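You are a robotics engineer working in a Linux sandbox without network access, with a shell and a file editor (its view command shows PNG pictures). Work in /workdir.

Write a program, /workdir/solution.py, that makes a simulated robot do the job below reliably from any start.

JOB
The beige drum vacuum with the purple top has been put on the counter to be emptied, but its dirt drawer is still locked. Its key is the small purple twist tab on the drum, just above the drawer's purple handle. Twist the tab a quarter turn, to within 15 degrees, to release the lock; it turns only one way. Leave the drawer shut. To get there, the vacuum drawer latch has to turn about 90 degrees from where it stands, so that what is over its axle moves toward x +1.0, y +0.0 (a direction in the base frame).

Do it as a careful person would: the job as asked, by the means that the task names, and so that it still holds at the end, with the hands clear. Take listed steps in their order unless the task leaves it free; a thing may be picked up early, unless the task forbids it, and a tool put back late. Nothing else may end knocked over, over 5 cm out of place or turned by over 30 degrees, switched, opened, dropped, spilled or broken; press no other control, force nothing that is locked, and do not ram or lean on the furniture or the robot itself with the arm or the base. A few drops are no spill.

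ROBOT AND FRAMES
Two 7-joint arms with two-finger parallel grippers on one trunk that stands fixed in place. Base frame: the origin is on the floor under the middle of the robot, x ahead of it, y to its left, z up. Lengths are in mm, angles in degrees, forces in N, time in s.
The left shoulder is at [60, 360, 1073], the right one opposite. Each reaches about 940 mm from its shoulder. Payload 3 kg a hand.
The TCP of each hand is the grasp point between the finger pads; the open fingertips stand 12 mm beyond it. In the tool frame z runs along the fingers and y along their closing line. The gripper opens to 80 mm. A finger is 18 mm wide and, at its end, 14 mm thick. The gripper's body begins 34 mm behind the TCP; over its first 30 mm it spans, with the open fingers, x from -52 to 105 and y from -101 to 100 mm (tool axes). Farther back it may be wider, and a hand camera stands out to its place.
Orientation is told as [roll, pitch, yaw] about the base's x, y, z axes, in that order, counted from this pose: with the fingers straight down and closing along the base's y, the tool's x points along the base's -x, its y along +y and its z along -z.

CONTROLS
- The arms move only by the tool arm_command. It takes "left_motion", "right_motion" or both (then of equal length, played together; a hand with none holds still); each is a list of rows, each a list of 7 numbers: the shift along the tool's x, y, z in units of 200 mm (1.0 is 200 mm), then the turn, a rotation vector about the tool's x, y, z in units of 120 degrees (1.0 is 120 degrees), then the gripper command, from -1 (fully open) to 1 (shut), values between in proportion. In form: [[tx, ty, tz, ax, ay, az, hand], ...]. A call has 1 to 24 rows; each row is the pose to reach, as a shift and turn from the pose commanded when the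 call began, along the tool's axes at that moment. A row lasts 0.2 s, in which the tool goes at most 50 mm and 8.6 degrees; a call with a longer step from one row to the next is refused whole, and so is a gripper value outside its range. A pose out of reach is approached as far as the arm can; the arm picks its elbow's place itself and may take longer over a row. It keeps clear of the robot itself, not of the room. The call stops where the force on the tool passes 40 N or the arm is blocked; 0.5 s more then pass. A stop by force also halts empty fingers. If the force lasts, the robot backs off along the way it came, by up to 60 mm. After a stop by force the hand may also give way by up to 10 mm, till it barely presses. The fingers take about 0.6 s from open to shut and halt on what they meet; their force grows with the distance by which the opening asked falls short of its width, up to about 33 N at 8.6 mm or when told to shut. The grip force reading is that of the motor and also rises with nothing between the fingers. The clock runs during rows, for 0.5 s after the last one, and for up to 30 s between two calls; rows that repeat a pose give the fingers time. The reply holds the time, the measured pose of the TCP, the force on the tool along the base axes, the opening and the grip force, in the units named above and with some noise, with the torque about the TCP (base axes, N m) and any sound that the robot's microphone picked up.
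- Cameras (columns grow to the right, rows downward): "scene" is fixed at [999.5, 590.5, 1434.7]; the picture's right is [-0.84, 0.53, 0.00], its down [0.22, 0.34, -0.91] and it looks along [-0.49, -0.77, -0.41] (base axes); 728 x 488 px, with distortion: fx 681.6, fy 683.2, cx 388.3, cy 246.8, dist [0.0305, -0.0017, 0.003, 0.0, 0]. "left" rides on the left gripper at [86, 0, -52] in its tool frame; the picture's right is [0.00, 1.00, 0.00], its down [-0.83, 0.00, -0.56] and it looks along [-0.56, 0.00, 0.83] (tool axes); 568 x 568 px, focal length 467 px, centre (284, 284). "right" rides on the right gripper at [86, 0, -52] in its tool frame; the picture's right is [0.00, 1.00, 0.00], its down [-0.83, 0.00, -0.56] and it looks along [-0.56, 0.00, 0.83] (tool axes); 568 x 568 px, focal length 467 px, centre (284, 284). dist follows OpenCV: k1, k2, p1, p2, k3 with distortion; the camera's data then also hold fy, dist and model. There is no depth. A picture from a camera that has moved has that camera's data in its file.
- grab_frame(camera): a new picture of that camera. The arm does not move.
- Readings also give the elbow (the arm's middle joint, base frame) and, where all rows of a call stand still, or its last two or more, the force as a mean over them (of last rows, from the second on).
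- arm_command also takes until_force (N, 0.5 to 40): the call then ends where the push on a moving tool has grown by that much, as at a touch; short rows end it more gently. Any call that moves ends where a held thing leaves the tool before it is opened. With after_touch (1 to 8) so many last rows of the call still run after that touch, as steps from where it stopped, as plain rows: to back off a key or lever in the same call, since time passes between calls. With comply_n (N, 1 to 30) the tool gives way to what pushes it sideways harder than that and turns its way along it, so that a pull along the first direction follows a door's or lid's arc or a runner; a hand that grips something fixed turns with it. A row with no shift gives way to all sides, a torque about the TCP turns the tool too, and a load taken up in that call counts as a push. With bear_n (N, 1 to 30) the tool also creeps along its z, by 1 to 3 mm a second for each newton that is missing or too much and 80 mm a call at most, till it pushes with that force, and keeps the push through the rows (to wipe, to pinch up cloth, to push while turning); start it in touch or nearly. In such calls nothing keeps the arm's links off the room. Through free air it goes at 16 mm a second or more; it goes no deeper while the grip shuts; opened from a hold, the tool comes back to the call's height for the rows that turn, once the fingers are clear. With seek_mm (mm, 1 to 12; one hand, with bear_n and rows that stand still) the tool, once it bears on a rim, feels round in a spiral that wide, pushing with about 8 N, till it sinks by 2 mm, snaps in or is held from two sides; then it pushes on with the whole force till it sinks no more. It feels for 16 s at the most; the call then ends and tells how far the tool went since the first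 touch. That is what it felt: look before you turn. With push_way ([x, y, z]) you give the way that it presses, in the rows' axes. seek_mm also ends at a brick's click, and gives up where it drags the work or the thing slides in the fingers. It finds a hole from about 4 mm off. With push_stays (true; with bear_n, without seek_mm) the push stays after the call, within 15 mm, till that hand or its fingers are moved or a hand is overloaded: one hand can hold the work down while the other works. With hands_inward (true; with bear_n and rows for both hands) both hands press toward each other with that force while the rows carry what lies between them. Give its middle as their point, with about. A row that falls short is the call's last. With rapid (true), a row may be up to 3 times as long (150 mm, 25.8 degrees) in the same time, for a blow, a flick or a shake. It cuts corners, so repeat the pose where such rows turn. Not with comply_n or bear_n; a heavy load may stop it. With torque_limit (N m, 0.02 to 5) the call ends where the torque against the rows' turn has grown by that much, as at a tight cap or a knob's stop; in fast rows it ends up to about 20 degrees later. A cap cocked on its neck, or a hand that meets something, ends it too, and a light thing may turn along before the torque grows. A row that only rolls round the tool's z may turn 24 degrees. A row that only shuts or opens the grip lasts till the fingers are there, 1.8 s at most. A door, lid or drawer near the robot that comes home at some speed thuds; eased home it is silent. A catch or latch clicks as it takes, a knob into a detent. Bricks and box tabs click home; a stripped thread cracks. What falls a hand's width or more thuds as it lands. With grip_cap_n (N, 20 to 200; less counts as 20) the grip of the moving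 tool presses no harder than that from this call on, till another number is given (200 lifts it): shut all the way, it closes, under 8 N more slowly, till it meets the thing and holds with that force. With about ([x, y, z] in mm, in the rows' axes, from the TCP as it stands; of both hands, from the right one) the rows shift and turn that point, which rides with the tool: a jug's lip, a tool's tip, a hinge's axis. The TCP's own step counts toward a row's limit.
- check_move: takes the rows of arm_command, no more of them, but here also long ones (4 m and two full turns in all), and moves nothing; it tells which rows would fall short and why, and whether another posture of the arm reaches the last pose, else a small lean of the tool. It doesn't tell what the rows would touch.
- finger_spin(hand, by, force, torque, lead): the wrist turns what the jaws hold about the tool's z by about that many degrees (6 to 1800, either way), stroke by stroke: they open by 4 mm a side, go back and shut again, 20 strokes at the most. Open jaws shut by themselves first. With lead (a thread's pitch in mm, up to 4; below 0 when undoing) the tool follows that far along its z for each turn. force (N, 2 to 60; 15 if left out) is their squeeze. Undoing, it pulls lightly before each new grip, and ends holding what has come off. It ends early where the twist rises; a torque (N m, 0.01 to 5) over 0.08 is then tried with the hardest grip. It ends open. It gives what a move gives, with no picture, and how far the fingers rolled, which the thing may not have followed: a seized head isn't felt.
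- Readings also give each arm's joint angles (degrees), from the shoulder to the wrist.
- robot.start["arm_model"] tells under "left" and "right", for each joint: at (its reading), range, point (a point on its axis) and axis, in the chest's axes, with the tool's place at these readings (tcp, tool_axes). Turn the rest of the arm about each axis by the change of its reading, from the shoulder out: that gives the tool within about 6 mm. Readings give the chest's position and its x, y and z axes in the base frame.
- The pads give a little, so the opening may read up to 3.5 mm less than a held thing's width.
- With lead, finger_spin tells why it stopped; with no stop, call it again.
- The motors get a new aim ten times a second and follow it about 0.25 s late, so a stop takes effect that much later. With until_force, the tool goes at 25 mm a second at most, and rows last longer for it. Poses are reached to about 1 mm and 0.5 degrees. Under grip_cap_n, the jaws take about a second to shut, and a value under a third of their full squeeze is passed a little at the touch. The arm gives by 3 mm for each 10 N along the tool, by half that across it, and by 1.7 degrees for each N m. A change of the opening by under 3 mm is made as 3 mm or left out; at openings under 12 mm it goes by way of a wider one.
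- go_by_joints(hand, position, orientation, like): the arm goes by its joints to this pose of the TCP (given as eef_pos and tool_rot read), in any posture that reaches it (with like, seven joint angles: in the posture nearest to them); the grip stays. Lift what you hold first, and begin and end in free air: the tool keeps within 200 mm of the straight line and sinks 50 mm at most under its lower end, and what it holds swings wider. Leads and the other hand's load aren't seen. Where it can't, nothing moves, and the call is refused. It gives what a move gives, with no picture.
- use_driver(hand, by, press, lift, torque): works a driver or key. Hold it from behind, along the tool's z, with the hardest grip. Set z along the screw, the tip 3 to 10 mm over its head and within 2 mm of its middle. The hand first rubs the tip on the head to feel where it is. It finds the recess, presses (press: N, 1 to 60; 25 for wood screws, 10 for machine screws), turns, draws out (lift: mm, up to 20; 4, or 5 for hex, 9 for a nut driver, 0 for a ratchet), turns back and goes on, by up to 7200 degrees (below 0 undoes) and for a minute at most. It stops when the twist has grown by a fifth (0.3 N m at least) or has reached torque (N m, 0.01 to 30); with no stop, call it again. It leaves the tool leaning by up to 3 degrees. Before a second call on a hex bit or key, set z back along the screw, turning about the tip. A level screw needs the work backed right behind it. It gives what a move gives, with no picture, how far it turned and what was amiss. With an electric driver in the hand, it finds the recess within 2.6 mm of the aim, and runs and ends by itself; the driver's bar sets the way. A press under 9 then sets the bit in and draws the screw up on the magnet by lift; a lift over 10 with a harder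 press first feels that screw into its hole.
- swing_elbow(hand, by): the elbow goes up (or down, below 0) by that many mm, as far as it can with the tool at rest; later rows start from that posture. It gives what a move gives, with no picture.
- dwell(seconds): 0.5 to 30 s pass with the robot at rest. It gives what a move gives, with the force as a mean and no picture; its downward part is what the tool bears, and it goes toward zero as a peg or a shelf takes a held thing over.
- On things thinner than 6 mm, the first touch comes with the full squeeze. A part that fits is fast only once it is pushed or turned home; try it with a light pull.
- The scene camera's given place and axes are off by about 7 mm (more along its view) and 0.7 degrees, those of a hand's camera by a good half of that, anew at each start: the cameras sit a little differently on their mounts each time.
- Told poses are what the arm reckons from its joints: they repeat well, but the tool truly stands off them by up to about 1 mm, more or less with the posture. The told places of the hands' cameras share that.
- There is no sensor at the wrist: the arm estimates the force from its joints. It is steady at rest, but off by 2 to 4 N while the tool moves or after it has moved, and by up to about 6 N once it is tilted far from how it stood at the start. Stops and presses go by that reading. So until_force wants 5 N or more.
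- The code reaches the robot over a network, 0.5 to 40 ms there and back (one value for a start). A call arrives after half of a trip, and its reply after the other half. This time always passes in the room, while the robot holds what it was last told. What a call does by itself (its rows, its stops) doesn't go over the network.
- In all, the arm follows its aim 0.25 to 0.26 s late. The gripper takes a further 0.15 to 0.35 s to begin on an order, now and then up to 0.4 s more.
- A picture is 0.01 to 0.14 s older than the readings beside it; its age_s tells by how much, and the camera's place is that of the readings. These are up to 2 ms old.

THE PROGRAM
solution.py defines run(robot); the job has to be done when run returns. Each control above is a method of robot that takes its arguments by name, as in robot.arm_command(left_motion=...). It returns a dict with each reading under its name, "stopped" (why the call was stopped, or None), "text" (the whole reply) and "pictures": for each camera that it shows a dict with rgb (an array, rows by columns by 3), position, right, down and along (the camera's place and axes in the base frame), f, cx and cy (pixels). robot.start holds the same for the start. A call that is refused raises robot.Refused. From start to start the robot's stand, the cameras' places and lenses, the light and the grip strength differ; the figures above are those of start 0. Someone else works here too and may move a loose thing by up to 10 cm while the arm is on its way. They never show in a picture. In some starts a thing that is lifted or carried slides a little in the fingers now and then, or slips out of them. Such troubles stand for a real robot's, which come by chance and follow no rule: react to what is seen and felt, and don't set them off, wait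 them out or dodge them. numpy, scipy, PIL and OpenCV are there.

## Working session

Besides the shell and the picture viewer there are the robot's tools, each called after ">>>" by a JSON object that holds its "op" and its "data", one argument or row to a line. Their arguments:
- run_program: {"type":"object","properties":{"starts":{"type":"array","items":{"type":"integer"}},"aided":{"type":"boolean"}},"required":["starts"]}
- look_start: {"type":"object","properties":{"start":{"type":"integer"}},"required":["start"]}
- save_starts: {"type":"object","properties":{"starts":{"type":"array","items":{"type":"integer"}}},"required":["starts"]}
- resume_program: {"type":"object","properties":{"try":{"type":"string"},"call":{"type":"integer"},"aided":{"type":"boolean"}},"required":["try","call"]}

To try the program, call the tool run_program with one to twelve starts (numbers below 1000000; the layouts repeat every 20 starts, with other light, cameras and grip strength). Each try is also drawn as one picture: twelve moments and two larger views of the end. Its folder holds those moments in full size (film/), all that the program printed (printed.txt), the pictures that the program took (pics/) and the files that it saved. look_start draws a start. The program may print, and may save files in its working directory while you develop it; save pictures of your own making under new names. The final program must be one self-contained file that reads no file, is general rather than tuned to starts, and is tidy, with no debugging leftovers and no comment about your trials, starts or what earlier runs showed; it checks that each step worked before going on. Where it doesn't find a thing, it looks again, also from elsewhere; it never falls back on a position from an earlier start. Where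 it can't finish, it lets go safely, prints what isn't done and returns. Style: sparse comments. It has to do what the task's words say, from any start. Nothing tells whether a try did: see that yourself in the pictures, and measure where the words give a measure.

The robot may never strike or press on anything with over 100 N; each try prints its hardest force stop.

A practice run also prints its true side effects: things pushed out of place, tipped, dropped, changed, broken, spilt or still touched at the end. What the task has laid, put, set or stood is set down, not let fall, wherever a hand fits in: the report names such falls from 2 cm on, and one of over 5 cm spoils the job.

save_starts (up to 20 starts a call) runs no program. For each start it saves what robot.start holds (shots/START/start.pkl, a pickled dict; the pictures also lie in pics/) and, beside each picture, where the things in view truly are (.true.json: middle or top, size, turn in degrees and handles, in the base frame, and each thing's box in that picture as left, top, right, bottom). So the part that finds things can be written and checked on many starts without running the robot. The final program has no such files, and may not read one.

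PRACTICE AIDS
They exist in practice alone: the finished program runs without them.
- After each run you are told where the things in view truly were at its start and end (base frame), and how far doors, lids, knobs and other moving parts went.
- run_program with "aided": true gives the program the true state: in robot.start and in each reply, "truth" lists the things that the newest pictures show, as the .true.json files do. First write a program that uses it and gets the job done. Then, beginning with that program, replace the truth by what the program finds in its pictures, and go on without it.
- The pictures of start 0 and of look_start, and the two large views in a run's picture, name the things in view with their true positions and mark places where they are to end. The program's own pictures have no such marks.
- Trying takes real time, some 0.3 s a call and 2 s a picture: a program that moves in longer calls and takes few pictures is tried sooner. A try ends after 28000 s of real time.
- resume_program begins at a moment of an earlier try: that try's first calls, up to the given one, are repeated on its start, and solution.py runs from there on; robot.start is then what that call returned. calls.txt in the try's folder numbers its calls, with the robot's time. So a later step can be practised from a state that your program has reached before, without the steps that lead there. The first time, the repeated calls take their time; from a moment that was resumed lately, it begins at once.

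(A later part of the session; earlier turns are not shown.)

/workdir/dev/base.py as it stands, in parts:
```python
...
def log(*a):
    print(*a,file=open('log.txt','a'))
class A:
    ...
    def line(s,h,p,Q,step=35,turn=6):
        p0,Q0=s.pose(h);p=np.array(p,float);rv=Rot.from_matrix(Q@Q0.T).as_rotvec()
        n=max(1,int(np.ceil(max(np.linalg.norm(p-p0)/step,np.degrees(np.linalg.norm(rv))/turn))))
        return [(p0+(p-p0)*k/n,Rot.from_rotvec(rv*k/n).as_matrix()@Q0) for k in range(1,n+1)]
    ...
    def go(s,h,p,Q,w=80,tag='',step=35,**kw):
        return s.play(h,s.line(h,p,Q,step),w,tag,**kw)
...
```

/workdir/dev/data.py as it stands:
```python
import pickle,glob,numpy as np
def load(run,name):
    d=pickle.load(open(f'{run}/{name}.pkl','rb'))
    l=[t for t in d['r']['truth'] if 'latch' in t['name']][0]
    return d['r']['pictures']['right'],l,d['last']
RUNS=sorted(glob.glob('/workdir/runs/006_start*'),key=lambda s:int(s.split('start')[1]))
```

Create /workdir/solution.py:
```python
"""Release the drum vacuum's drawer lock by giving its purple tab a quarter turn.

The tab hangs from a level axle and swings out from the drum. One hand pinches its side edges
and turns with it in short strokes; the hand camera measures the tab before and after each.
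"""
from collections import namedtuple
from itertools import permutations, product

import cv2
import numpy as np
from scipy.optimize import least_squares
from scipy.spatial.transform import Rotation

TURN = 90.0
TURN_SLACK = 4.0
TURN_ALLOWED = 15.0
TAB_STOP = 100.0
TAB_WIDTH = 32.0
MAX_STROKES = 12

# Vacuum frame: origin in the middle of the axle, x into the drum, y along the axle, z up.
PINCH_POINT = np.array([-1.5, 0.0, -38.0])
PINCH_STANDOFF = 10.5
VIEW_CENTRE = np.array([0.0, 0.0, -50.0])

FINGERS_DOWN = np.diag([-1.0, 1.0, -1.0])
CAMERA_AT = np.array([86.0, 0.0, -52.0])
CAMERA_ALONG = np.array([-0.56, 0.0, 0.828])
WIDE, AROUND_TAB = 80.0, 56.0

# Poses are given for the right hand and mirrored for the left.
PARKED = (500, -420, 1230)
# (TCP, pitch, yaw)
LOOKOUTS = [((560, -40, 1150), -45, 0), ((520, -40, 1100), -55, 0), ((540, -200, 1150), -45, -10),
            ((540, 60, 1150), -45, 20), ((540, -260, 1150), -45, -35), ((480, 40, 1200), -40, 45)]
# (pitch, yaw, roll about the line of sight, distance from the camera to VIEW_CENTRE)
SURVEY_VIEWS = [(-45, 0, 0, 225), (-42, 35, 25, 190), (-45, 35, -20, 190), (-28, 0, 0, 195),
                (-42, -25, -30, 190), (-60, 0, 0, 180)]
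FRONT_VIEWS = [(-60, 0, 0, 185), (-55, 15, 0, 215), (-40, 0, 0, 240)]
# (wrist pitch at the pinch, longest stroke); above a pitch of -30 the gripper nears the drum.
STROKES = [(-62, 32), (-53, 23), (-68, 23), (-46, 16), (-72, 16)]

# Camera mount error: shift (mm), turn (degrees), and the bias of colour edges (px).
MOUNT_NOMINAL = np.array([0, 0, 0, 0, 0, 0, -0.5])
MOUNT_SPREAD = np.array([1.0, 1.0, 1.3, 0.1, 0.1, 0.1, 0.1])
MAX_MISFIT = 2.5
DIRECTIONS = np.array([(np.cos(a), np.sin(a)) for a in np.radians(np.arange(0, 360, 7.5))])

Latch = namedtuple("Latch", "x y z yaw angle")
Sighting = namedtuple("Sighting", "picture tab handle")


class Trouble(Exception):
    """The job cannot go on."""


def rotation(axis, degrees):
    return Rotation.from_euler(axis, degrees, degrees=True).as_matrix()


def tool_axes(pitch, yaw):
    return rotation("z", yaw) @ rotation("y", pitch) @ FINGERS_DOWN


def to_base(latch, points):
    return np.asarray(points) @ rotation("z", latch.yaw).T + latch[:3]


def tab_balls():
    """Balls (x, y, z, radius) whose hull is the hanging tab with its hinge block."""
    plate = product((-1.5, -1.3), (-11.6, 11.6), (-0.2, -46.5), (3.8,))
    block = product((0.0, 7.1), (-8.2, 8.2), (3.4, -6.0), (0.0,))
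    return np.array([*plate, *block])


def handle_balls():
    """Balls whose hull is the handle of the shut drawer: its two bends and its two feet."""
    balls = []
    for side in (-1, 1):
        for a in np.radians(np.linspace(0, 90, 5)):
            balls.append((-7.4 - 11.1 * np.cos(a), side * (28.1 + 11.1 * np.sin(a)), -109.5, 6.7))
        for a in np.radians(np.arange(0, 360, 30)):
            balls.append((11.9 + 2.1 * np.cos(a), side * (39.2 + 6.7 * np.cos(a)),
                          -109.5 + 6.7 * np.sin(a), 0.0))
    return np.array(balls)


TAB, HANDLE = tab_balls(), handle_balls()


def purple_outlines(rgb, zoom=3):
    """The largest whole purple patches, each as how far it extends along DIRECTIONS."""
    logs = np.log(cv2.GaussianBlur(rgb.astype(np.float32), (0, 0), 0.8) + 8)
    purple = (logs[..., 0] + logs[..., 2]) / 2 - logs[..., 1]
    purple = cv2.resize(purple - np.median(purple), None, fx=zoom, fy=zoom)
    mask = (purple > 0.16).astype(np.uint8)
    mask = cv2.morphologyEx(mask, cv2.MORPH_OPEN, np.ones((5, 5), np.uint8))
    mask = cv2.morphologyEx(mask, cv2.MORPH_CLOSE, np.ones((13, 13), np.uint8))
    contours = cv2.findContours(mask, cv2.RETR_EXTERNAL, cv2.CHAIN_APPROX_SIMPLE)[0]
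    size = np.array(rgb.shape[1::-1])
    outlines = []
    for contour in sorted(contours, key=cv2.contourArea, reverse=True):
        points = (contour[:, 0] + 0.5) / zoom
        whole = points.min() > 1 and (points < size - 1).all()
        if whole and cv2.contourArea(contour) > 150 * zoom ** 2:
            outlines.append((points @ DIRECTIONS.T).max(axis=0))
    return outlines[:4]


def camera_axes(picture):
    return np.array([picture["right"], picture["down"], picture["along"]])


def expected_outline(centres, radii, picture, mount):
    seen = (centres - picture["position"]) @ camera_axes(picture).T
    seen = Rotation.from_rotvec(np.radians(mount[3:6])).apply(seen) + mount[:3]
    depth = np.maximum(seen[:, 2:], 10.0)
    slope = seen[:, :2] / depth @ DIRECTIONS.T
    reach = (slope + radii[:, None] / depth * np.hypot(1, slope)).max(axis=0)
    return picture["f"] * reach + DIRECTIONS @ (picture["cx"], picture["cy"]) + mount[6]


def misfit(latch, mount, sighting):
    tab = to_base(latch, TAB[:, :3] @ rotation("y", latch.angle).T)
    handle = to_base(latch, HANDLE[:, :3])
    return np.r_[expected_outline(tab, TAB[:, 3], sighting.picture, mount) - sighting.tab,
                 expected_outline(handle, HANDLE[:, 3], sighting.picture, mount) - sighting.handle]


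def rms(values):
    return float(np.sqrt(np.mean(np.square(values))))


def rough_latch(sighting, angle):
    """A first guess from the handle's place and size in the picture."""
    picture, outline = sighting.picture, sighting.handle
    u, v = 2 * outline @ DIRECTIONS / len(DIRECTIONS) - (picture["cx"], picture["cy"])
    length = (outline + np.roll(outline, len(DIRECTIONS) // 2)).max()
    ray = np.array([u, v, picture["f"]]) @ camera_axes(picture)
    handle = picture["position"] + ray * np.ptp(HANDLE[:, 1]) / length
    return Latch(*(handle - HANDLE[:, :3].mean(axis=0)), 0.0, angle)


def find_latch(picture, mount):
    """The latch and the pair of purple patches that show it, or None."""
    best, best_error = None, MAX_MISFIT
    for tab, handle in permutations(purple_outlines(picture["rgb"]), 2):
        sighting = Sighting(picture, tab, handle)
        for angle in (10.0, 80.0):
            fit = least_squares(lambda x: misfit(Latch(*x), mount, sighting),
                                rough_latch(sighting, angle), max_nfev=30)
            latch = Latch(*fit.x)
            plausible = abs(latch.yaw) < 60 and -10 < latch.angle < TAB_STOP + 10
            if plausible and rms(fit.fun) < best_error:
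                best, best_error = (latch, sighting), rms(fit.fun)
    return best


def fit_mount(latch, sightings):
    """The camera mount error that makes all sightings agree on one latch, or None."""
    def residuals(x):
        errors = [misfit(Latch(*x[:5]), x[5:], sighting) for sighting in sightings]
        return np.concatenate([*errors, (x[5:] - MOUNT_NOMINAL) / MOUNT_SPREAD])

    fit = least_squares(residuals, np.r_[latch, MOUNT_NOMINAL], max_nfev=50)
    return fit.x[5:] if rms(fit.fun[:-len(MOUNT_NOMINAL)]) < MAX_MISFIT else None


class Hand:
    def __init__(self, robot, name):
        self.robot, self.name = robot, name
        self.mirror = 1 if name == "right" else -1
        self.mount = MOUNT_NOMINAL
        self.reply = robot.start

    def reading(self, key):
        return self.reply[f"{self.name}_{key}"]

    def pose(self):
        return (np.array(self.reading("eef_pos"), float),
                rotation("xyz", self.reading("tool_rot")) @ FINGERS_DOWN)

    def mirrored(self, point):
        return np.array(point, float) * (1, self.mirror, 1)

    def motion(self, poses, opening, origin):
        start, axes = origin
        rows = [[*(axes.T @ (position - start) / 200),
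                 *(np.degrees(Rotation.from_matrix(axes.T @ turned).as_rotvec()) / 120),
                 1 - 2 * opening / WIDE] for position, turned in poses]
        return {f"{self.name}_motion": np.array(rows).tolist()}

    def reaches(self, poses):
        reply = self.robot.check_move(**self.motion(poses, AROUND_TAB, self.pose()))
        return "fall short" not in reply["text"]

    def follow(self, poses, opening, origin, **options):
        """Play poses, counted from origin. False if the call was stopped."""
        self.reply = self.robot.arm_command(**self.motion(poses, opening, origin), **options)
        return not self.reply["stopped"]

    def settle(self, seconds=1.0):
        self.reply = self.robot.dwell(seconds=seconds)

    def move(self, position, axes, opening=WIDE, step=35.0, **options):
        """Go in a straight line. False if the move was stopped."""
        start, start_axes = origin = self.pose()
        turn = Rotation.from_matrix(axes @ start_axes.T).as_rotvec()
        count = 1 + int(max(np.linalg.norm(position - start) / step,
                            np.degrees(np.linalg.norm(turn)) / 6))
        poses = [(start + (position - start) * share,
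                  Rotation.from_rotvec(turn * share).as_matrix() @ start_axes)
                 for share in np.linspace(0, 1, count + 1)[1:]]
        for first in range(0, count, 24):
            part = poses[first:first + 24]
            if not self.follow(part, opening, origin, **options):
                return False
            origin = part[-1]
        return True

    def set_fingers(self, opening, **options):
        self.follow([self.pose()], opening, self.pose(), **options)

    def wait_for(self, condition):
        for _ in range(8):
            if condition():
                return True
            self.settle(0.5)
        return condition()

    def pinch(self):
        self.set_fingers(0, grip_cap_n=20)
        self.wait_for(lambda: self.reading("gripper_force") > 10 or self.reading("grip_width") < 20)
        self.settle(0.5)
        return abs(self.reading("grip_width") - TAB_WIDTH) < 4

    def let_go(self, back=45.0):
        """Open the fingers, then draw straight back from what they point at."""
        for _ in range(2):
            self.set_fingers(AROUND_TAB)
            if self.wait_for(lambda: self.reading("grip_width") > AROUND_TAB - 6):
                break
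        else:
            raise Trouble("the fingers do not open")
        position, axes = self.pose()
        ahead = np.cross(axes[:, 1], (0, 0, 1))
        self.move(position - back * ahead, axes, AROUND_TAB, step=15.0)

    def park(self):
        self.settle(0.5)
        if not self.move(self.mirrored(PARKED), FINGERS_DOWN):
            raise Trouble(f"the {self.name} hand cannot get out of the way")

    def look(self, position, axes):
        if not self.move(position, axes):
            self.let_go()
            return None
        self.settle()
        picture = self.robot.grab_frame(camera=self.name)["pictures"][self.name]
        return find_latch(picture, self.mount)

    def look_at(self, latch, view):
        pitch, yaw, roll, distance = view
        rolled = Rotation.from_rotvec(CAMERA_ALONG * np.radians(self.mirror * roll)).as_matrix()
        axes = tool_axes(pitch, latch.yaw + self.mirror * yaw) @ rolled
        position = to_base(latch, VIEW_CENTRE) - axes @ (CAMERA_AT + CAMERA_ALONG * distance)
        return self.look(position, axes)

    def search(self):
        for position, pitch, yaw in LOOKOUTS:
            found = self.look(self.mirrored(position), tool_axes(pitch, self.mirror * yaw))
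            if found:
                return found[0]
        raise Trouble("the tab and the handle of the shut drawer are not to be seen")

    def calibrate(self, latch):
        """Work out how the camera sits on this hand from several views of the latch."""
        for _ in range(3):
            sightings = []
            for view in SURVEY_VIEWS:
                found = self.look_at(latch, view)
                if found:
                    latch = found[0]
                    sightings.append(found[1])
                else:
                    latch = self.search()
            mount = fit_mount(latch, sightings) if len(sightings) >= 4 else None
            if mount is not None:
                self.mount = mount
                return latch
        raise Trouble("the views of the tab do not agree")

    def measure(self, latch):
        """The latch as seen from close by, with the hand left in front of it."""
        for _ in range(3):
            for view in FRONT_VIEWS:
                found = self.look_at(latch, view)
                if found:
                    moved = np.linalg.norm(np.subtract(found[0][:3], latch[:3]))
                    latch = found[0]
                    if moved < 20:
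                        return latch
            latch = self.search()
        raise Trouble("the tab cannot be measured from close by")

    def stroke(self, latch, remaining):
        """Pinch the tab, turn with it about its axle by a share of what remains, and let go."""
        for pitch, longest in STROKES:
            arc = stroke_poses(latch, pitch, remaining / np.ceil(remaining / longest))
            if self.reaches(arc):
                break
        else:
            raise Trouble("the tab is out of reach")
        arrived = self.move(*arc[0], AROUND_TAB, step=5.0, until_force=12)
        if arrived and np.linalg.norm(self.pose()[0] - arc[0][0]) < 3 and self.pinch():
            self.follow(arc[1:] + arc[-1:], 0, arc[0], until_force=18)
        self.let_go()


def stroke_poses(latch, pitch, degrees):
    pinch = rotation("y", latch.angle) @ PINCH_POINT
    pinch[0] = min(pinch[0], -PINCH_STANDOFF)
    return [(to_base(latch, rotation("y", turned) @ pinch), tool_axes(pitch + turned, latch.yaw))
            for turned in np.linspace(0, degrees, 2 + int(degrees / 2))]


def turn_tab(hand, latch):
    """Turn the tab a quarter turn and give the turn that was measured."""
    latch = hand.measure(hand.calibrate(latch))
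    start = latch.angle
    goal = min(start + TURN, TAB_STOP - TURN_SLACK)
    idle = 0
    for _ in range(MAX_STROKES):
        if goal - latch.angle < TURN_SLACK or idle == 3:
            break
        hand.stroke(latch, goal - latch.angle)
        before, latch = latch, hand.measure(latch)
        idle = idle + 1 if latch.angle - before.angle < 2 else 0
    return latch.angle - start


def run(robot):
    hand, other = Hand(robot, "right"), Hand(robot, "left")
    try:
        other.park()
        latch = hand.search()
        if latch.y > 20:
            hand.park()
            hand, other = other, hand
            latch = hand.search()
        turned = turn_tab(hand, latch)
        if abs(turned - TURN) < TURN_ALLOWED:
            print(f"Done: the tab is turned by {turned:.0f} degrees and the drawer is shut.")
        else:
            print(f"Not done: the tab is turned by only {turned:.0f} degrees.")
    except (Trouble, robot.Refused) as trouble:
        print(f"Not done: the lock is not known to be released, as {trouble}.")
    try:
        hand.let_go(back=80.0)
    except (Trouble, robot.Refused) as trouble:
        print(f"Not done: the hand is not drawn back, as {trouble}.")
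```

```text
Existing file was successfully overwritten at /workdir/solution.py
```

```bash
cd /workdir/dev; cat > t1.py <<'E'
import sys,time,glob,pickle;sys.path.insert(0,'/workdir')
import numpy as np, solution as S
from data import load
np.set_printoptions(precision=1,suppress=True,linewidth=170)
for r in sorted(glob.glob('/workdir/runs/006_start*')):
    t=time.time();sg=[]
    for n in ['far','v0','v1','v2','v3','v4','v5']:
        p,l,_=load(r,n);f=S.find_latch(p,S.MOUNT_NOMINAL)
        if f is None: print(n,'NONE');continue
        if n=='far': print(r[-8:],'far',np.array(f[0])-[*l['pivot'],0,l['now']],round(S.rms(S.misfit(f[0],S.MOUNT_NOMINAL,f[1])),2),'%.2fs'%(time.time()-t),end=' ')
        else: sg.append(f[1])
    m=S.fit_mount(f[0],sg);print('mount',m)
    o=[]
    for n in ['v5','c30','c60','c90','e1']:
        p,l,_=load(r,n);f=S.find_latch(p,m)
        o.append(f'{n} '+('NONE' if f is None else str(np.array(f[0])-[*l['pivot'],0,l['now']])+' %.1f'%S.rms(S.misfit(f[0],m,f[1]))))
    print('   ',' | '.join(o))
bad=0;R=[];EA=[]
for r in sorted(glob.glob('/workdir/runs/005_start*')):
    for n in ['far','v0','v1','v2','v3','v4','c30','c60','c90','e1']:
        p,l,_=load(r,n);f=S.find_latch(p,S.MOUNT_NOMINAL)
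        if f is None: print(r,n,'NONE');continue
        R.append(S.rms(S.misfit(f[0],S.MOUNT_NOMINAL,f[1])));EA.append(f[0].angle-l['now'])
print(np.array(R).reshape(-1,10).max(0),np.abs(np.array(EA)).reshape(-1,10).max(0))
E
python t1.py
```

```text
_start22 far [ 0.9 -1.   3.3 -0.2 -1.9] 0.31 0.28s mount [ 0.7  3.2  2.3 -0.  -0.1 -0.2 -0.6]
    v5 [-0.9 -0.   0.2 -0.4  2.1] 0.4 | c30 [-1.7  0.   0.4  0.  -0.1] 0.4 | c60 [-1.4 -0.   0.2 -0.1 -0.1] 0.4 | c90 [-2.1 -0.1  0.8 -0.1 -0.7] 0.9 | e1 [-1.  -0.1  0.2  0.   0.5] 0.6
_start23 far [ 4.   1.4 -1.3 -0.2 -1.2] 0.22 0.23s mount [ 3.  -0.9  5.1  0.1 -0.2 -0.1 -0.4]
    v5 [ 1.1 -0.2  0.4  0.3  1.9] 0.4 | c30 [ 0.8  0.1  0.3 -0.  -0.3] 0.4 | c60 [ 1.1  0.   0.6  0.  -0.3] 0.4 | c90 [ 1.  -0.2  0.4  0.1  0.1] 0.7 | e1 [ 1.   0.2 -0.   0.2  0.3] 0.5
_start25 far [-3.2 -1.7 -3.7 -0.  -1.7] 0.26 0.24s mount [-0.6 -2.5 -1.4  0.3 -0.2  0.1 -0.4]
    v5 [1.4 0.2 0.3 0.3 2.5] 0.4 | c30 [1.  0.  0.3 0.1 0.3] 0.4 | c60 [ 1.1 -0.2  0.2  0.1 -0.2] 0.4 | c90 [ 0.5 -0.1  0.5  0.1 -0.5] 0.8 | e1 [1.3 0.2 0.1 0.3 0.4] 0.6
_start27 far [ 1.2  0.8  2.5 -0.3 -0.8] 0.23 0.24s mount [ 1.2  2.   2.   0.  -0.2  0.2 -0.4]
    v5 [ 0.9  1.1 -0.1  0.1  1.8] 0.4 | c30 [ 0.5  0.8  0.   0.1 -0.3] 0.4 | c60 [0.8 0.7 0.  0.1 0. ] 0.4 | c90 [ 0.2  0.5  0.5 -0.  -0.4] 0.7 | e1 [0.9 0.8 0.2 0.1 0.4] 0.5
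_start29 far [ 7.3 -0.5 -1.9 -0.4 -2.5] 0.25 0.26s mount [ 1.6 -0.1  8.1  0.1 -0.1  0.1 -0.4]
    v5 [ 1.   0.1 -0.1 -0.1  2.2] 0.4 | c30 [ 0.7  0.  -0.4 -0.  -0. ] 0.4 | c60 [ 0.5  0.  -0.3 -0.1  0. ] 0.4 | c90 [ 0.5 -0.   0.1 -0.2 -0.2] 0.7 | e1 [ 1.   0.3 -0.6 -0.1  0.5] 0.5
_start30 far [-5.8  2.1 -2.8  0.1 -1.2] 0.28 0.27s mount [-1.3 -4.6 -3.6 -0.   0.3  0.2 -0.5]
    v5 [-0.4  1.5  0.1  0.2  1.4] 0.4 | c30 [-1.   1.3  0.4  0.3  0.1] 0.3 | c60 [-0.8  1.5  0.5  0.1 -0.2] 0.4 | c90 [-1.   1.3  0.4  0.1 -0.3] 0.7 | e1 [-0.6  1.8  0.2  0.2  0.4] 0.6
_start31 far [-4.3 -3.5  1.7 -0.1  0.2] 0.21 0.25s mount [-1.1  0.4 -1.7  0.  -0.3 -0.2 -0.3]
    v5 [-0.3  0.1  0.5  0.1  1.7] 0.4 | c30 [-0.7  0.1  0.7  0.1 -0.1] 0.4 | c60 [-0.5 -0.   0.5  0.  -0. ] 0.4 | c90 [-0.3 -0.1  0.6 -0.   0.4] 0.8 | e1 [-0.5  0.6  0.2  0.   0.7] 0.4
_start38 far [ 1.7 -2.2  3.   0.5 -0.6] 0.18 0.26s mount [-3.   3.6  4.   0.   0.3 -0.1 -0.4]
    v5 [-0.7 -0.9 -0.6 -0.   2.3] 0.4 | c30 [-1.2 -0.9 -0.7  0.  -0.3] 0.4 | c60 [-0.8 -0.9 -0.8  0.   0.1] 0.4 | c90 [-1.1 -1.1 -0.9 -0.1  0.3] 0.8 | e1 [-0.2 -0.6 -0.5  0.1  0.7] 0.5
[0.5 0.7 0.7 0.7 0.7 0.7 0.8 0.8 0.8 0.8] [2.9 0.9 0.7 0.6 0.6 3.2 0.9 0.9 0.8 0.9]
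```

```bash
cd /workdir; python - <<'E'
s=open('solution.py').read()
s=s.replace('''    """The camera mount error that makes all sightings agree on one latch, or None."""''','''    """The latch and the camera mount error on which all sightings agree, or None."""''')
s=s.replace('''    return fit.x[5:] if rms(fit.fun[:-len(MOUNT_NOMINAL)]) < MAX_MISFIT else None
''','''    if rms(fit.fun[:-len(MOUNT_NOMINAL)]) > MAX_MISFIT:
        return None
    return Latch(*fit.x[:5]), fit.x[5:]
''')
s=s.replace('''            mount = fit_mount(latch, sightings) if len(sightings) >= 4 else None
            if mount is not None:
                self.mount = mount
                return latch
''','''            agreed = fit_mount(latch, sightings) if len(sightings) >= 4 else None
            if agreed:
                latch, self.mount = agreed
                return latch
''')
s=s.replace('''    latch = hand.measure(hand.calibrate(latch))
    start = latch.angle
    goal = min(start + TURN, TAB_STOP - TURN_SLACK)
''','''    latch = hand.calibrate(latch)
    start = latch.angle
    goal = min(start + TURN, TAB_STOP - TURN_SLACK)
    latch = hand.measure(latch)
''')
open('solution.py','w').write(s)
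E
python -c "import solution"
```

```text
(no output)
```

>>> {"op": "run_program", "data": {
  "starts": [100,101,102,116]
}}

```text
start 100: the program ran to its end; ended at 85 s after 58 calls; force stops 0; side effects: none; picture: runs/008_start100/film.png
truly, at the start (base frame, mm): vacuum drawer latch middle [867.0, 0.0, 1047.0], turned to -0.0 degrees (shut 0.0, open 100.0)
truly, at the end (base frame, mm): vacuum drawer latch middle [845.0, 0.0, 1073.0], turned to 90.2 degrees (shut 0.0, open 100.0); vacuum dirt drawer middle [947.0, 0.0, 974.0], slid to 0.0 (shut 0.0, open 200.0); drum vacuum middle [1010.0, 0.0, 1078.0], turned -90.0 degrees
truly, parts that move: vacuum drawer latch turns from 0 (shut) to 100 (open) degrees: -0 at the start, -0 to 90.2 on the way, 90.2 at the end; vacuum dirt drawer slides from 0 (shut) to 200 (open) mm: 0 at the start, 0 to 0 on the way, 0 at the end; vacuum switch turns from 0 (shut) to 36 (open) degrees: -0 at the start, -0 to -0 on the way, -0 at the end
Done: the tab is turned by 89 degrees and the drawer is shut.

start 101: the program ran to its end; ended at 88 s after 58 calls; force stops 0; side effects: none; picture: runs/008_start101/film.png
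truly, at the start (base frame, mm): vacuum drawer latch middle [817.0, -50.0, 1047.0], turned to -0.0 degrees (shut 0.0, open 100.0); vacuum switch middle [918.0, -105.0, 1218.0], turned to -0.0 degrees (shut 0.0, open 36.0)
truly, at the end (base frame, mm): vacuum drawer latch middle [795.0, -50.0, 1072.0], turned to 89.5 degrees (shut 0.0, open 100.0); vacuum dirt drawer middle [897.0, -50.0, 974.0], slid to 0.0 (shut 0.0, open 200.0); drum vacuum middle [960.0, -50.0, 1078.0], turned -90.0 degrees; vacuum switch middle [918.0, -105.0, 1218.0], turned to -0.0 degrees (shut 0.0, open 36.0); vacuum hose inlet middle [990.0, -112.0, 1215.0], turned to -0.0 degrees (shut -90.0, open 90.0)
truly, parts that move: vacuum drawer latch turns from 0 (shut) to 100 (open) degrees: -0 at the start, -0 to 89.5 on the way, 89.5 at the end; vacuum switch turns from 0 (shut) to 36 (open) degrees: -0 at the start, -0 to -0 on the way, -0 at the end; vacuum dirt drawer slides from 0 (shut) to 200 (open) mm: 0 at the start, 0 to 0 on the way, 0 at the end; vacuum hose inlet turns from -90 (shut) to 90 (open) degrees: -0 at the start, -0 to -0 on the way, -0 at the end
Done: the tab is turned by 89 degrees and the drawer is shut.

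start 102: the program ran to its end; ended at 86 s after 58 calls; force stops 0; side effects: none; picture: runs/008_start102/film.png
truly, at the start (base frame, mm): vacuum drawer latch middle [817.0, 0.0, 1047.0], turned to -0.0 degrees (shut 0.0, open 100.0); vacuum switch middle [918.0, -55.0, 1218.0], turned to -0.0 degrees (shut 0.0, open 36.0); drum vacuum middle [960.0, 0.0, 1078.0], turned -90.0 degrees; vacuum dirt drawer middle [897.0, 0.0, 974.0], slid to 0.0 (shut 0.0, open 200.0)
truly, at the end (base frame, mm): vacuum drawer latch middle [795.0, 0.0, 1073.0], turned to 90.1 degrees (shut 0.0, open 100.0); vacuum dirt drawer middle [897.0, 0.0, 974.0], slid to 0.0 (shut 0.0, open 200.0); drum vacuum middle [960.0, 0.0, 1078.0], turned -90.0 degrees; vacuum switch middle [918.0, -55.0, 1218.0], turned to -0.0 degrees (shut 0.0, open 36.0)
truly, parts that move: vacuum drawer latch turns from 0 (shut) to 100 (open) degrees: -0 at the start, -0 to 90.1 on the way, 90.1 at the end; vacuum switch turns from 0 (shut) to 36 (open) degrees: -0 at the start, -0 to -0 on the way, -0 at the end; vacuum dirt drawer slides from 0 (shut) to 200 (open) mm: 0 at the start, 0 to 0 on the way, 0 at the end
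Done: the tab is turned by 90 degrees and the drawer is shut.

start 116: the program ran to its end; ended at 84 s after 58 calls; force stops 0; side effects: none; picture: runs/008_start116/film.png
truly, at the start (base frame, mm): vacuum drawer latch middle [817.0, 0.0, 1047.0], turned to -0.0 degrees (shut 0.0, open 100.0); vacuum switch middle [918.0, -55.0, 1218.0], turned to -0.0 degrees (shut 0.0, open 36.0)
truly, at the end (base frame, mm): vacuum drawer latch middle [795.0, 0.0, 1073.0], turned to 90.1 degrees (shut 0.0, open 100.0); vacuum dirt drawer middle [897.0, 0.0, 974.0], slid to 0.0 (shut 0.0, open 200.0); drum vacuum middle [960.0, 0.0, 1078.0], turned -90.0 degrees; vacuum switch middle [917.0, -55.0, 1218.0], turned to -0.0 degrees (shut 0.0, open 36.0)
truly, parts that move: vacuum drawer latch turns from 0 (shut) to 100 (open) degrees: -0 at the start, -0 to 90.1 on the way, 90.1 at the end; vacuum switch turns from 0 (shut) to 36 (open) degrees: -0 at the start, -0 to -0 on the way, -0 at the end; vacuum dirt drawer slides from 0 (shut) to 200 (open) mm: 0 at the start, 0 to 0 on the way, 0 at the end
Done: the tab is turned by 90 degrees and the drawer is shut.
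```

View /workdir/runs/008_start116/film.png

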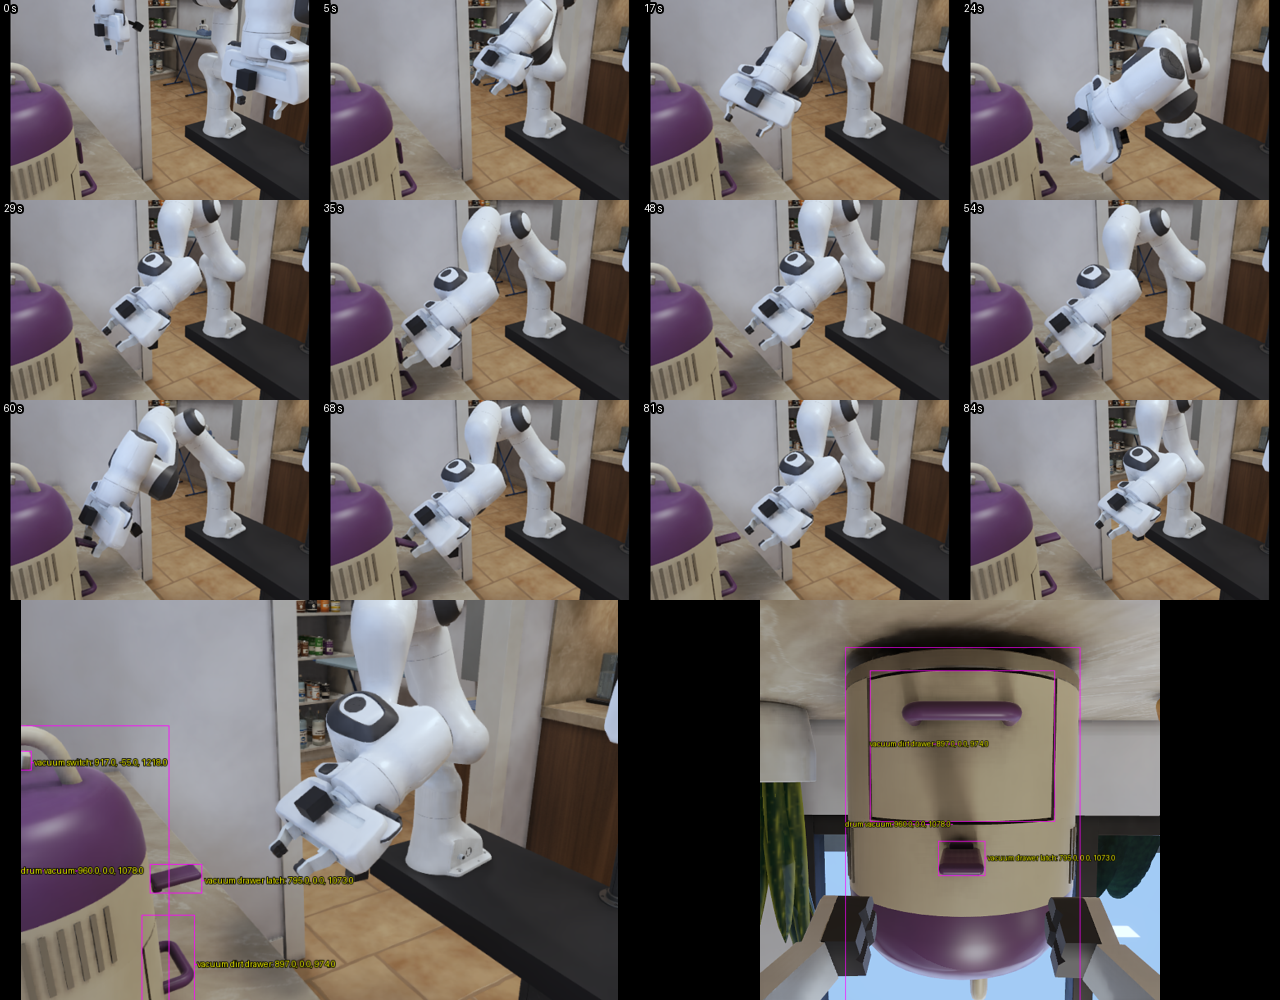

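```bash
cd /workdir; cp solution.py dev/final.py; cat > dev/harness.py <<'E'

_run = run
def _log(*a): print(*a, file=open('log.txt','a'))
class Proxy:
    def __init__(s, r):
        s.r, s.start, s.Refused = r, r.start, r.Refused
        s.nframe = 0; s.nshut = 0; s.blank = (); s.hook = None; s.fmax = 0; s.truth = None
    def arm_command(s, **k):
        if s.hook: k = s.hook(k) or k
        R = s.r.arm_command(**k); h = 'left' if 'left_motion' in k else 'right'
        s.fmax = max(s.fmax, np.linalg.norm(R[h+'_ft_force']))
        _log('arm', h, R['t'], R[h+'_eef_pos'], R[h+'_tool_rot'], 'F', R[h+'_ft_force'], 'w', R[h+'_grip_width'], R[h+'_joint angles'], R['stopped'])
        return R
    def grab_frame(s, **k):
        R = s.r.grab_frame(**k); s.nframe += 1
        l = [(t['pivot'], t['now']) for t in R.get('truth', []) if 'latch' in t['name']]
        if s.nframe in s.blank:
            for p in R['pictures'].values(): p['rgb'] = p['rgb'] * 0
        f = find_latch(list(R['pictures'].values())[0], MOUNT_NOMINAL)
        _log('frame', s.nframe, l, None if f is None else np.round(f[0], 1))
        return R
    def check_move(s, **k):
        R = s.r.check_move(**k); _log('check', R['text']); return R
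    def __getattr__(s, n): return getattr(s.r, n)
def shove(robot, name, a, b, pitch=-35, yaw=0):
    h = Hand(robot, name); h.settle(0.5); p0, Q0 = h.pose(); Q = tool_axes(pitch, yaw)
    a, b = np.array(a, float), np.array(b, float)
    back = a + (-70, 0, 0)
    h.move(back + (-30, 0, 120), Q, 0); h.move(back, Q, 0); h.move(a, Q, 0)
    h.move(b, Q, 0, step=3); p = h.pose()[0]
    u = (a - b) / np.linalg.norm(a - b)
    h.move(p + u * 15, Q, 0); h.move(p + u * 15 + (-90, 0, 0), Q, 0); h.move(back + (-30, 0, 120), Q, 0); h.move(p0, Q0)
def run(robot):
    P = np.array([t for t in robot.start['truth'] if 'latch' in t['name']][0]['pivot'])
    x = Proxy(robot)
    case = CASES[int(round(robot.start['left_eef_pos'][0] * 10))]
    print('case', case)
    if case in ('far', 'twist', 'toleft', 'twist2'):
        Hand(robot, 'left').park()
    if case == 'far':
        shove(robot, 'right', P + (-25, 0, -150), P + (95, 0, -150), -45)
    if case == 'twist':
        shove(robot, 'right', P + (-22, -75, -106), P + (-22, 20, -106), -45)
    if case == 'twist2':
        shove(robot, 'right', P + (-22, 75, -106), P + (-22, -10, -106), -45)
    if case == 'toleft':
        shove(robot, 'right', P + (75, -160, -135), P + (75, -40, -135), -45)
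    if case == 'blank':
        x.blank = (1, 2, 5, 12, 13, 14, 16)
    if case == 'blind':
        x.blank = range(10, 200)
    if case == 'miss':
        def hook(k):
            if k.get('until_force') == 18 and x.nshut < 2:
                x.nshut += 1
                k = dict(k); m = np.array(k['right_motion']); m[4 * x.nshut:, 6] = -0.3; k['right_motion'] = m.tolist(); return k
        x.hook = hook
    if case == 'left':
        Hand(x, 'right').park(); h = Hand(x, 'left'); h.settle()
        print(turn_tab(h, h.search())); h.let_go(80)
    else:
        x.start = robot.dwell(seconds=0.5); _run(x)
    print('fmax', round(x.fmax, 1), 'frames', x.nframe)
E
cat > dev/mk.py <<'E'
import sys,pickle
cases={}
for a in sys.argv[1:]:
    n,c=a.split(':');s=pickle.load(open(f'/workdir/shots/{n}/start.pkl','rb'))
    cases[int(round(s['left_eef_pos'][0]*10))]=c
open('/workdir/solution.py','w').write(open('/workdir/dev/final.py').read()+f'\nCASES={cases}\n'+open('/workdir/dev/harness.py').read())
E
python dev/mk.py 0:left 2:far 5:twist 8:toleft 1:blank 3:miss 4:blind 7:twist2
```

```text
(no output)
```

>>> {"op": "run_program", "data": {
  "starts": [0,2,5,8,1,3,4,7],
  "aided": true
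}}

```text
start 0: the program ran to its end; ended at 87 s after 59 calls; force stops 0; side effects: none; picture: runs/009_start0/film.png
truly, at the start (base frame, mm): vacuum drawer latch middle [867.0, 0.0, 1047.0], turned to -0.0 degrees (shut 0.0, open 100.0); vacuum switch middle [968.0, -55.0, 1218.0], turned to -0.0 degrees (shut 0.0, open 36.0)
truly, at the end (base frame, mm): vacuum drawer latch middle [845.0, 0.0, 1072.0], turned to 89.8 degrees (shut 0.0, open 100.0); vacuum dirt drawer middle [947.0, 0.0, 974.0], slid to 0.0 (shut 0.0, open 200.0); drum vacuum middle [1010.0, 0.0, 1078.0], turned -90.0 degrees; vacuum switch middle [967.0, -55.0, 1218.0], turned to -0.0 degrees (shut 0.0, open 36.0)
truly, parts that move: vacuum drawer latch turns from 0 (shut) to 100 (open) degrees: -0 at the start, -0 to 89.9 on the way, 89.8 at the end; vacuum switch turns from 0 (shut) to 36 (open) degrees: -0 at the start, -0 to -0 on the way, -0 at the end; vacuum dirt drawer slides from 0 (shut) to 200 (open) mm: 0 at the start, 0 to 0 on the way, 0 at the end
case left
89.70872769952018
fmax 4.7 frames 11

start 2: the program ran to its end; ended at 107 s after 70 calls; force stops 1, the hardest at 40 N; side effects: none; picture: runs/009_start2/film.png
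truly, at the start (base frame, mm): vacuum drawer latch middle [817.0, 0.0, 1047.0], turned to -0.0 degrees (shut 0.0, open 100.0); vacuum switch middle [918.0, -55.0, 1218.0], turned to -0.0 degrees (shut 0.0, open 36.0)
truly, at the end (base frame, mm): vacuum drawer latch middle [797.0, 2.0, 1072.0], turned to 89.7 degrees (shut 0.0, open 100.0); vacuum dirt drawer middle [899.0, 1.0, 974.0], slid to 0.0 (shut 0.0, open 200.0); drum vacuum middle [961.0, 1.0, 1078.0], turned -90.0 degrees; vacuum switch middle [918.0, -54.0, 1218.0], turned to -0.0 degrees (shut 0.0, open 36.0)
truly, parts that move: vacuum drawer latch turns from 0 (shut) to 100 (open) degrees: -0 at the start, -0 to 89.7 on the way, 89.7 at the end; vacuum switch turns from 0 (shut) to 36 (open) degrees: -0 at the start, -0 to -0 on the way, -0 at the end; vacuum dirt drawer slides from 0 (shut) to 200 (open) mm: 0 at the start, 0 to 0 on the way, 0 at the end
case far
Done: the tab is turned by 90 degrees and the drawer is shut.
fmax 6.9 frames 11

start 5: the program ran to its end; ended at 103 s after 70 calls; force stops 1, the hardest at 40 N; side effects: none; picture: runs/009_start5/film.png
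truly, at the start (base frame, mm): vacuum drawer latch middle [817.0, 0.0, 1047.0], turned to -0.0 degrees (shut 0.0, open 100.0); vacuum switch middle [918.0, -55.0, 1218.0], turned to -0.0 degrees (shut 0.0, open 36.0)
truly, at the end (base frame, mm): vacuum drawer latch middle [796.0, 14.0, 1072.0], turned to 90.0 degrees (shut 0.0, open 100.0); vacuum dirt drawer middle [898.0, 7.0, 974.0], slid to 0.0 (shut 0.0, open 200.0); drum vacuum middle [960.0, 3.0, 1078.0], turned -94.0 degrees; vacuum switch middle [914.0, -49.0, 1218.0], turned to -0.0 degrees (shut 0.0, open 36.0)
truly, parts that move: vacuum drawer latch turns from 0 (shut) to 100 (open) degrees: -0 at the start, -0 to 90.1 on the way, 90 at the end; vacuum switch turns from 0 (shut) to 36 (open) degrees: -0 at the start, -0 to -0 on the way, -0 at the end; vacuum dirt drawer slides from 0 (shut) to 200 (open) mm: 0 at the start, 0 to 0 on the way, 0 at the end
case twist
Done: the tab is turned by 90 degrees and the drawer is shut.
fmax 4.9 frames 11

start 8: the program ran to its end; ended at 106 s after 73 calls; force stops 2, the hardest at 40 N; side effects: none; picture: runs/009_start8/film.png
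truly, at the start (base frame, mm): vacuum drawer latch middle [817.0, 0.0, 1047.0], turned to -0.0 degrees (shut 0.0, open 100.0); vacuum switch middle [918.0, -55.0, 1218.0], turned to -0.0 degrees (shut 0.0, open 36.0)
truly, at the end (base frame, mm): vacuum drawer latch middle [800.0, 3.0, 1072.0], turned to 89.2 degrees (shut 0.0, open 100.0); vacuum dirt drawer middle [902.0, 3.0, 974.0], slid to 0.0 (shut 0.0, open 200.0); drum vacuum middle [964.0, 3.0, 1078.0], turned -90.0 degrees; vacuum switch middle [922.0, -52.0, 1218.0], turned to -0.0 degrees (shut 0.0, open 36.0)
truly, parts that move: vacuum drawer latch turns from 0 (shut) to 100 (open) degrees: -0 at the start, -0 to 89.2 on the way, 89.2 at the end; vacuum switch turns from 0 (shut) to 36 (open) degrees: -0 at the start, -0 to -0 on the way, -0 at the end; vacuum dirt drawer slides from 0 (shut) to 200 (open) mm: 0 at the start, 0 to 0 on the way, 0 at the end
case toleft
Done: the tab is turned by 89 degrees and the drawer is shut.
fmax 6.0 frames 12

start 1: the program ran to its end; ended at 29 s after 23 calls; force stops 0; side effects: none; picture: runs/009_start1/film.png
truly, at the start (base frame, mm): vacuum drawer latch middle [817.0, -50.0, 1047.0], turned to -0.0 degrees (shut 0.0, open 100.0); vacuum switch middle [918.0, -105.0, 1218.0], turned to -0.0 degrees (shut 0.0, open 36.0); drum vacuum middle [960.0, -50.0, 1078.0], turned -90.0 degrees; vacuum dirt drawer middle [897.0, -50.0, 974.0], slid to 0.0 (shut 0.0, open 200.0)
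truly, at the end (base frame, mm): vacuum drawer latch middle [817.0, -50.0, 1047.0], turned to -0.0 degrees (shut 0.0, open 100.0)
truly, parts that move: vacuum drawer latch turns from 0 (shut) to 100 (open) degrees: -0 at the start, -0 to -0 on the way, -0 at the end; vacuum switch turns from 0 (shut) to 36 (open) degrees: -0 at the start, -0 to -0 on the way, -0 at the end; vacuum dirt drawer slides from 0 (shut) to 200 (open) mm: 0 at the start, 0 to 0 on the way, 0 at the end; vacuum hose inlet turns from -90 (shut) to 90 (open) degrees: -0 at the start, -0 to -0 on the way, -0 at the end
case blank
Not done: the lock is not known to be released, as the tab and the handle of the shut drawer are not to be seen.
fmax 2.7 frames 6

start 3: the program ran to its end; ended at 115 s after 79 calls; force stops 0; side effects: none; picture: runs/009_start3/film.png
truly, at the start (base frame, mm): vacuum drawer latch middle [867.0, 0.0, 1047.0], turned to -0.0 degrees (shut 0.0, open 100.0)
truly, at the end (base frame, mm): vacuum drawer latch middle [845.0, 0.0, 1072.0], turned to 89.5 degrees (shut 0.0, open 100.0); vacuum dirt drawer middle [947.0, 0.0, 974.0], slid to 0.0 (shut 0.0, open 200.0); drum vacuum middle [1010.0, 0.0, 1078.0], turned -90.0 degrees; vacuum switch middle [968.0, -55.0, 1218.0], turned to -0.0 degrees (shut 0.0, open 36.0)
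truly, parts that move: vacuum drawer latch turns from 0 (shut) to 100 (open) degrees: -0 at the start, -0 to 89.6 on the way, 89.5 at the end; vacuum switch turns from 0 (shut) to 36 (open) degrees: -0 at the start, -0 to -0 on the way, -0 at the end; vacuum dirt drawer slides from 0 (shut) to 200 (open) mm: 0 at the start, 0 to 0 on the way, 0 at the end
case miss
Done: the tab is turned by 89 degrees and the drawer is shut.
fmax 6.1 frames 13

start 4: the program ran to its end; ended at 100 s after 73 calls; force stops 0; side effects: none; picture: runs/009_start4/film.png
truly, at the start (base frame, mm): vacuum drawer latch middle [818.0, -50.0, 1047.0], turned to -0.0 degrees (shut 0.0, open 100.0); vacuum switch middle [918.0, -105.0, 1218.0], turned to -0.0 degrees (shut 0.0, open 36.0); drum vacuum middle [960.0, -50.0, 1078.0], turned -90.0 degrees; vacuum dirt drawer middle [897.0, -50.0, 974.0], slid to 0.0 (shut 0.0, open 200.0)
truly, at the end (base frame, mm): vacuum drawer latch middle [798.0, -50.0, 1060.0], turned to 59.0 degrees (shut 0.0, open 100.0)
truly, parts that move: vacuum drawer latch turns from 0 (shut) to 100 (open) degrees: -0 at the start, -0 to 59 on the way, 59 at the end; vacuum switch turns from 0 (shut) to 36 (open) degrees: -0 at the start, -0 to -0 on the way, -0 at the end; vacuum dirt drawer slides from 0 (shut) to 200 (open) mm: 0 at the start, 0 to 0 on the way, 0 at the end
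case blind
Not done: the lock is not known to be released, as the tab and the handle of the shut drawer are not to be seen.
fmax 5.0 frames 18

start 7: the program ran to its end; ended at 107 s after 71 calls; force stops 0; side effects: none; picture: runs/009_start7/film.png
truly, at the start (base frame, mm): vacuum drawer latch middle [817.0, -50.0, 1047.0], turned to -0.0 degrees (shut 0.0, open 100.0); vacuum switch middle [918.0, -105.0, 1218.0], turned to -0.0 degrees (shut 0.0, open 36.0)
truly, at the end (base frame, mm): vacuum drawer latch middle [804.0, -111.0, 1072.0], turned to 88.8 degrees (shut 0.0, open 100.0); vacuum dirt drawer middle [900.0, -78.0, 974.0], slid to 0.0 (shut 0.0, open 200.0); drum vacuum middle [959.0, -57.0, 1078.0], turned -71.0 degrees; vacuum switch middle [937.0, -123.0, 1218.0], turned to -0.0 degrees (shut 0.0, open 36.0)
truly, parts that move: vacuum drawer latch turns from 0 (shut) to 100 (open) degrees: -0 at the start, -0 to 88.9 on the way, 88.8 at the end; vacuum switch turns from 0 (shut) to 36 (open) degrees: -0 at the start, -0 to -0 on the way, -0 at the end; vacuum dirt drawer slides from 0 (shut) to 200 (open) mm: 0 at the start, 0 to 0 on the way, 0 at the end
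case twist2
Done: the tab is turned by 88 degrees and the drawer is shut.
fmax 5.9 frames 11
```

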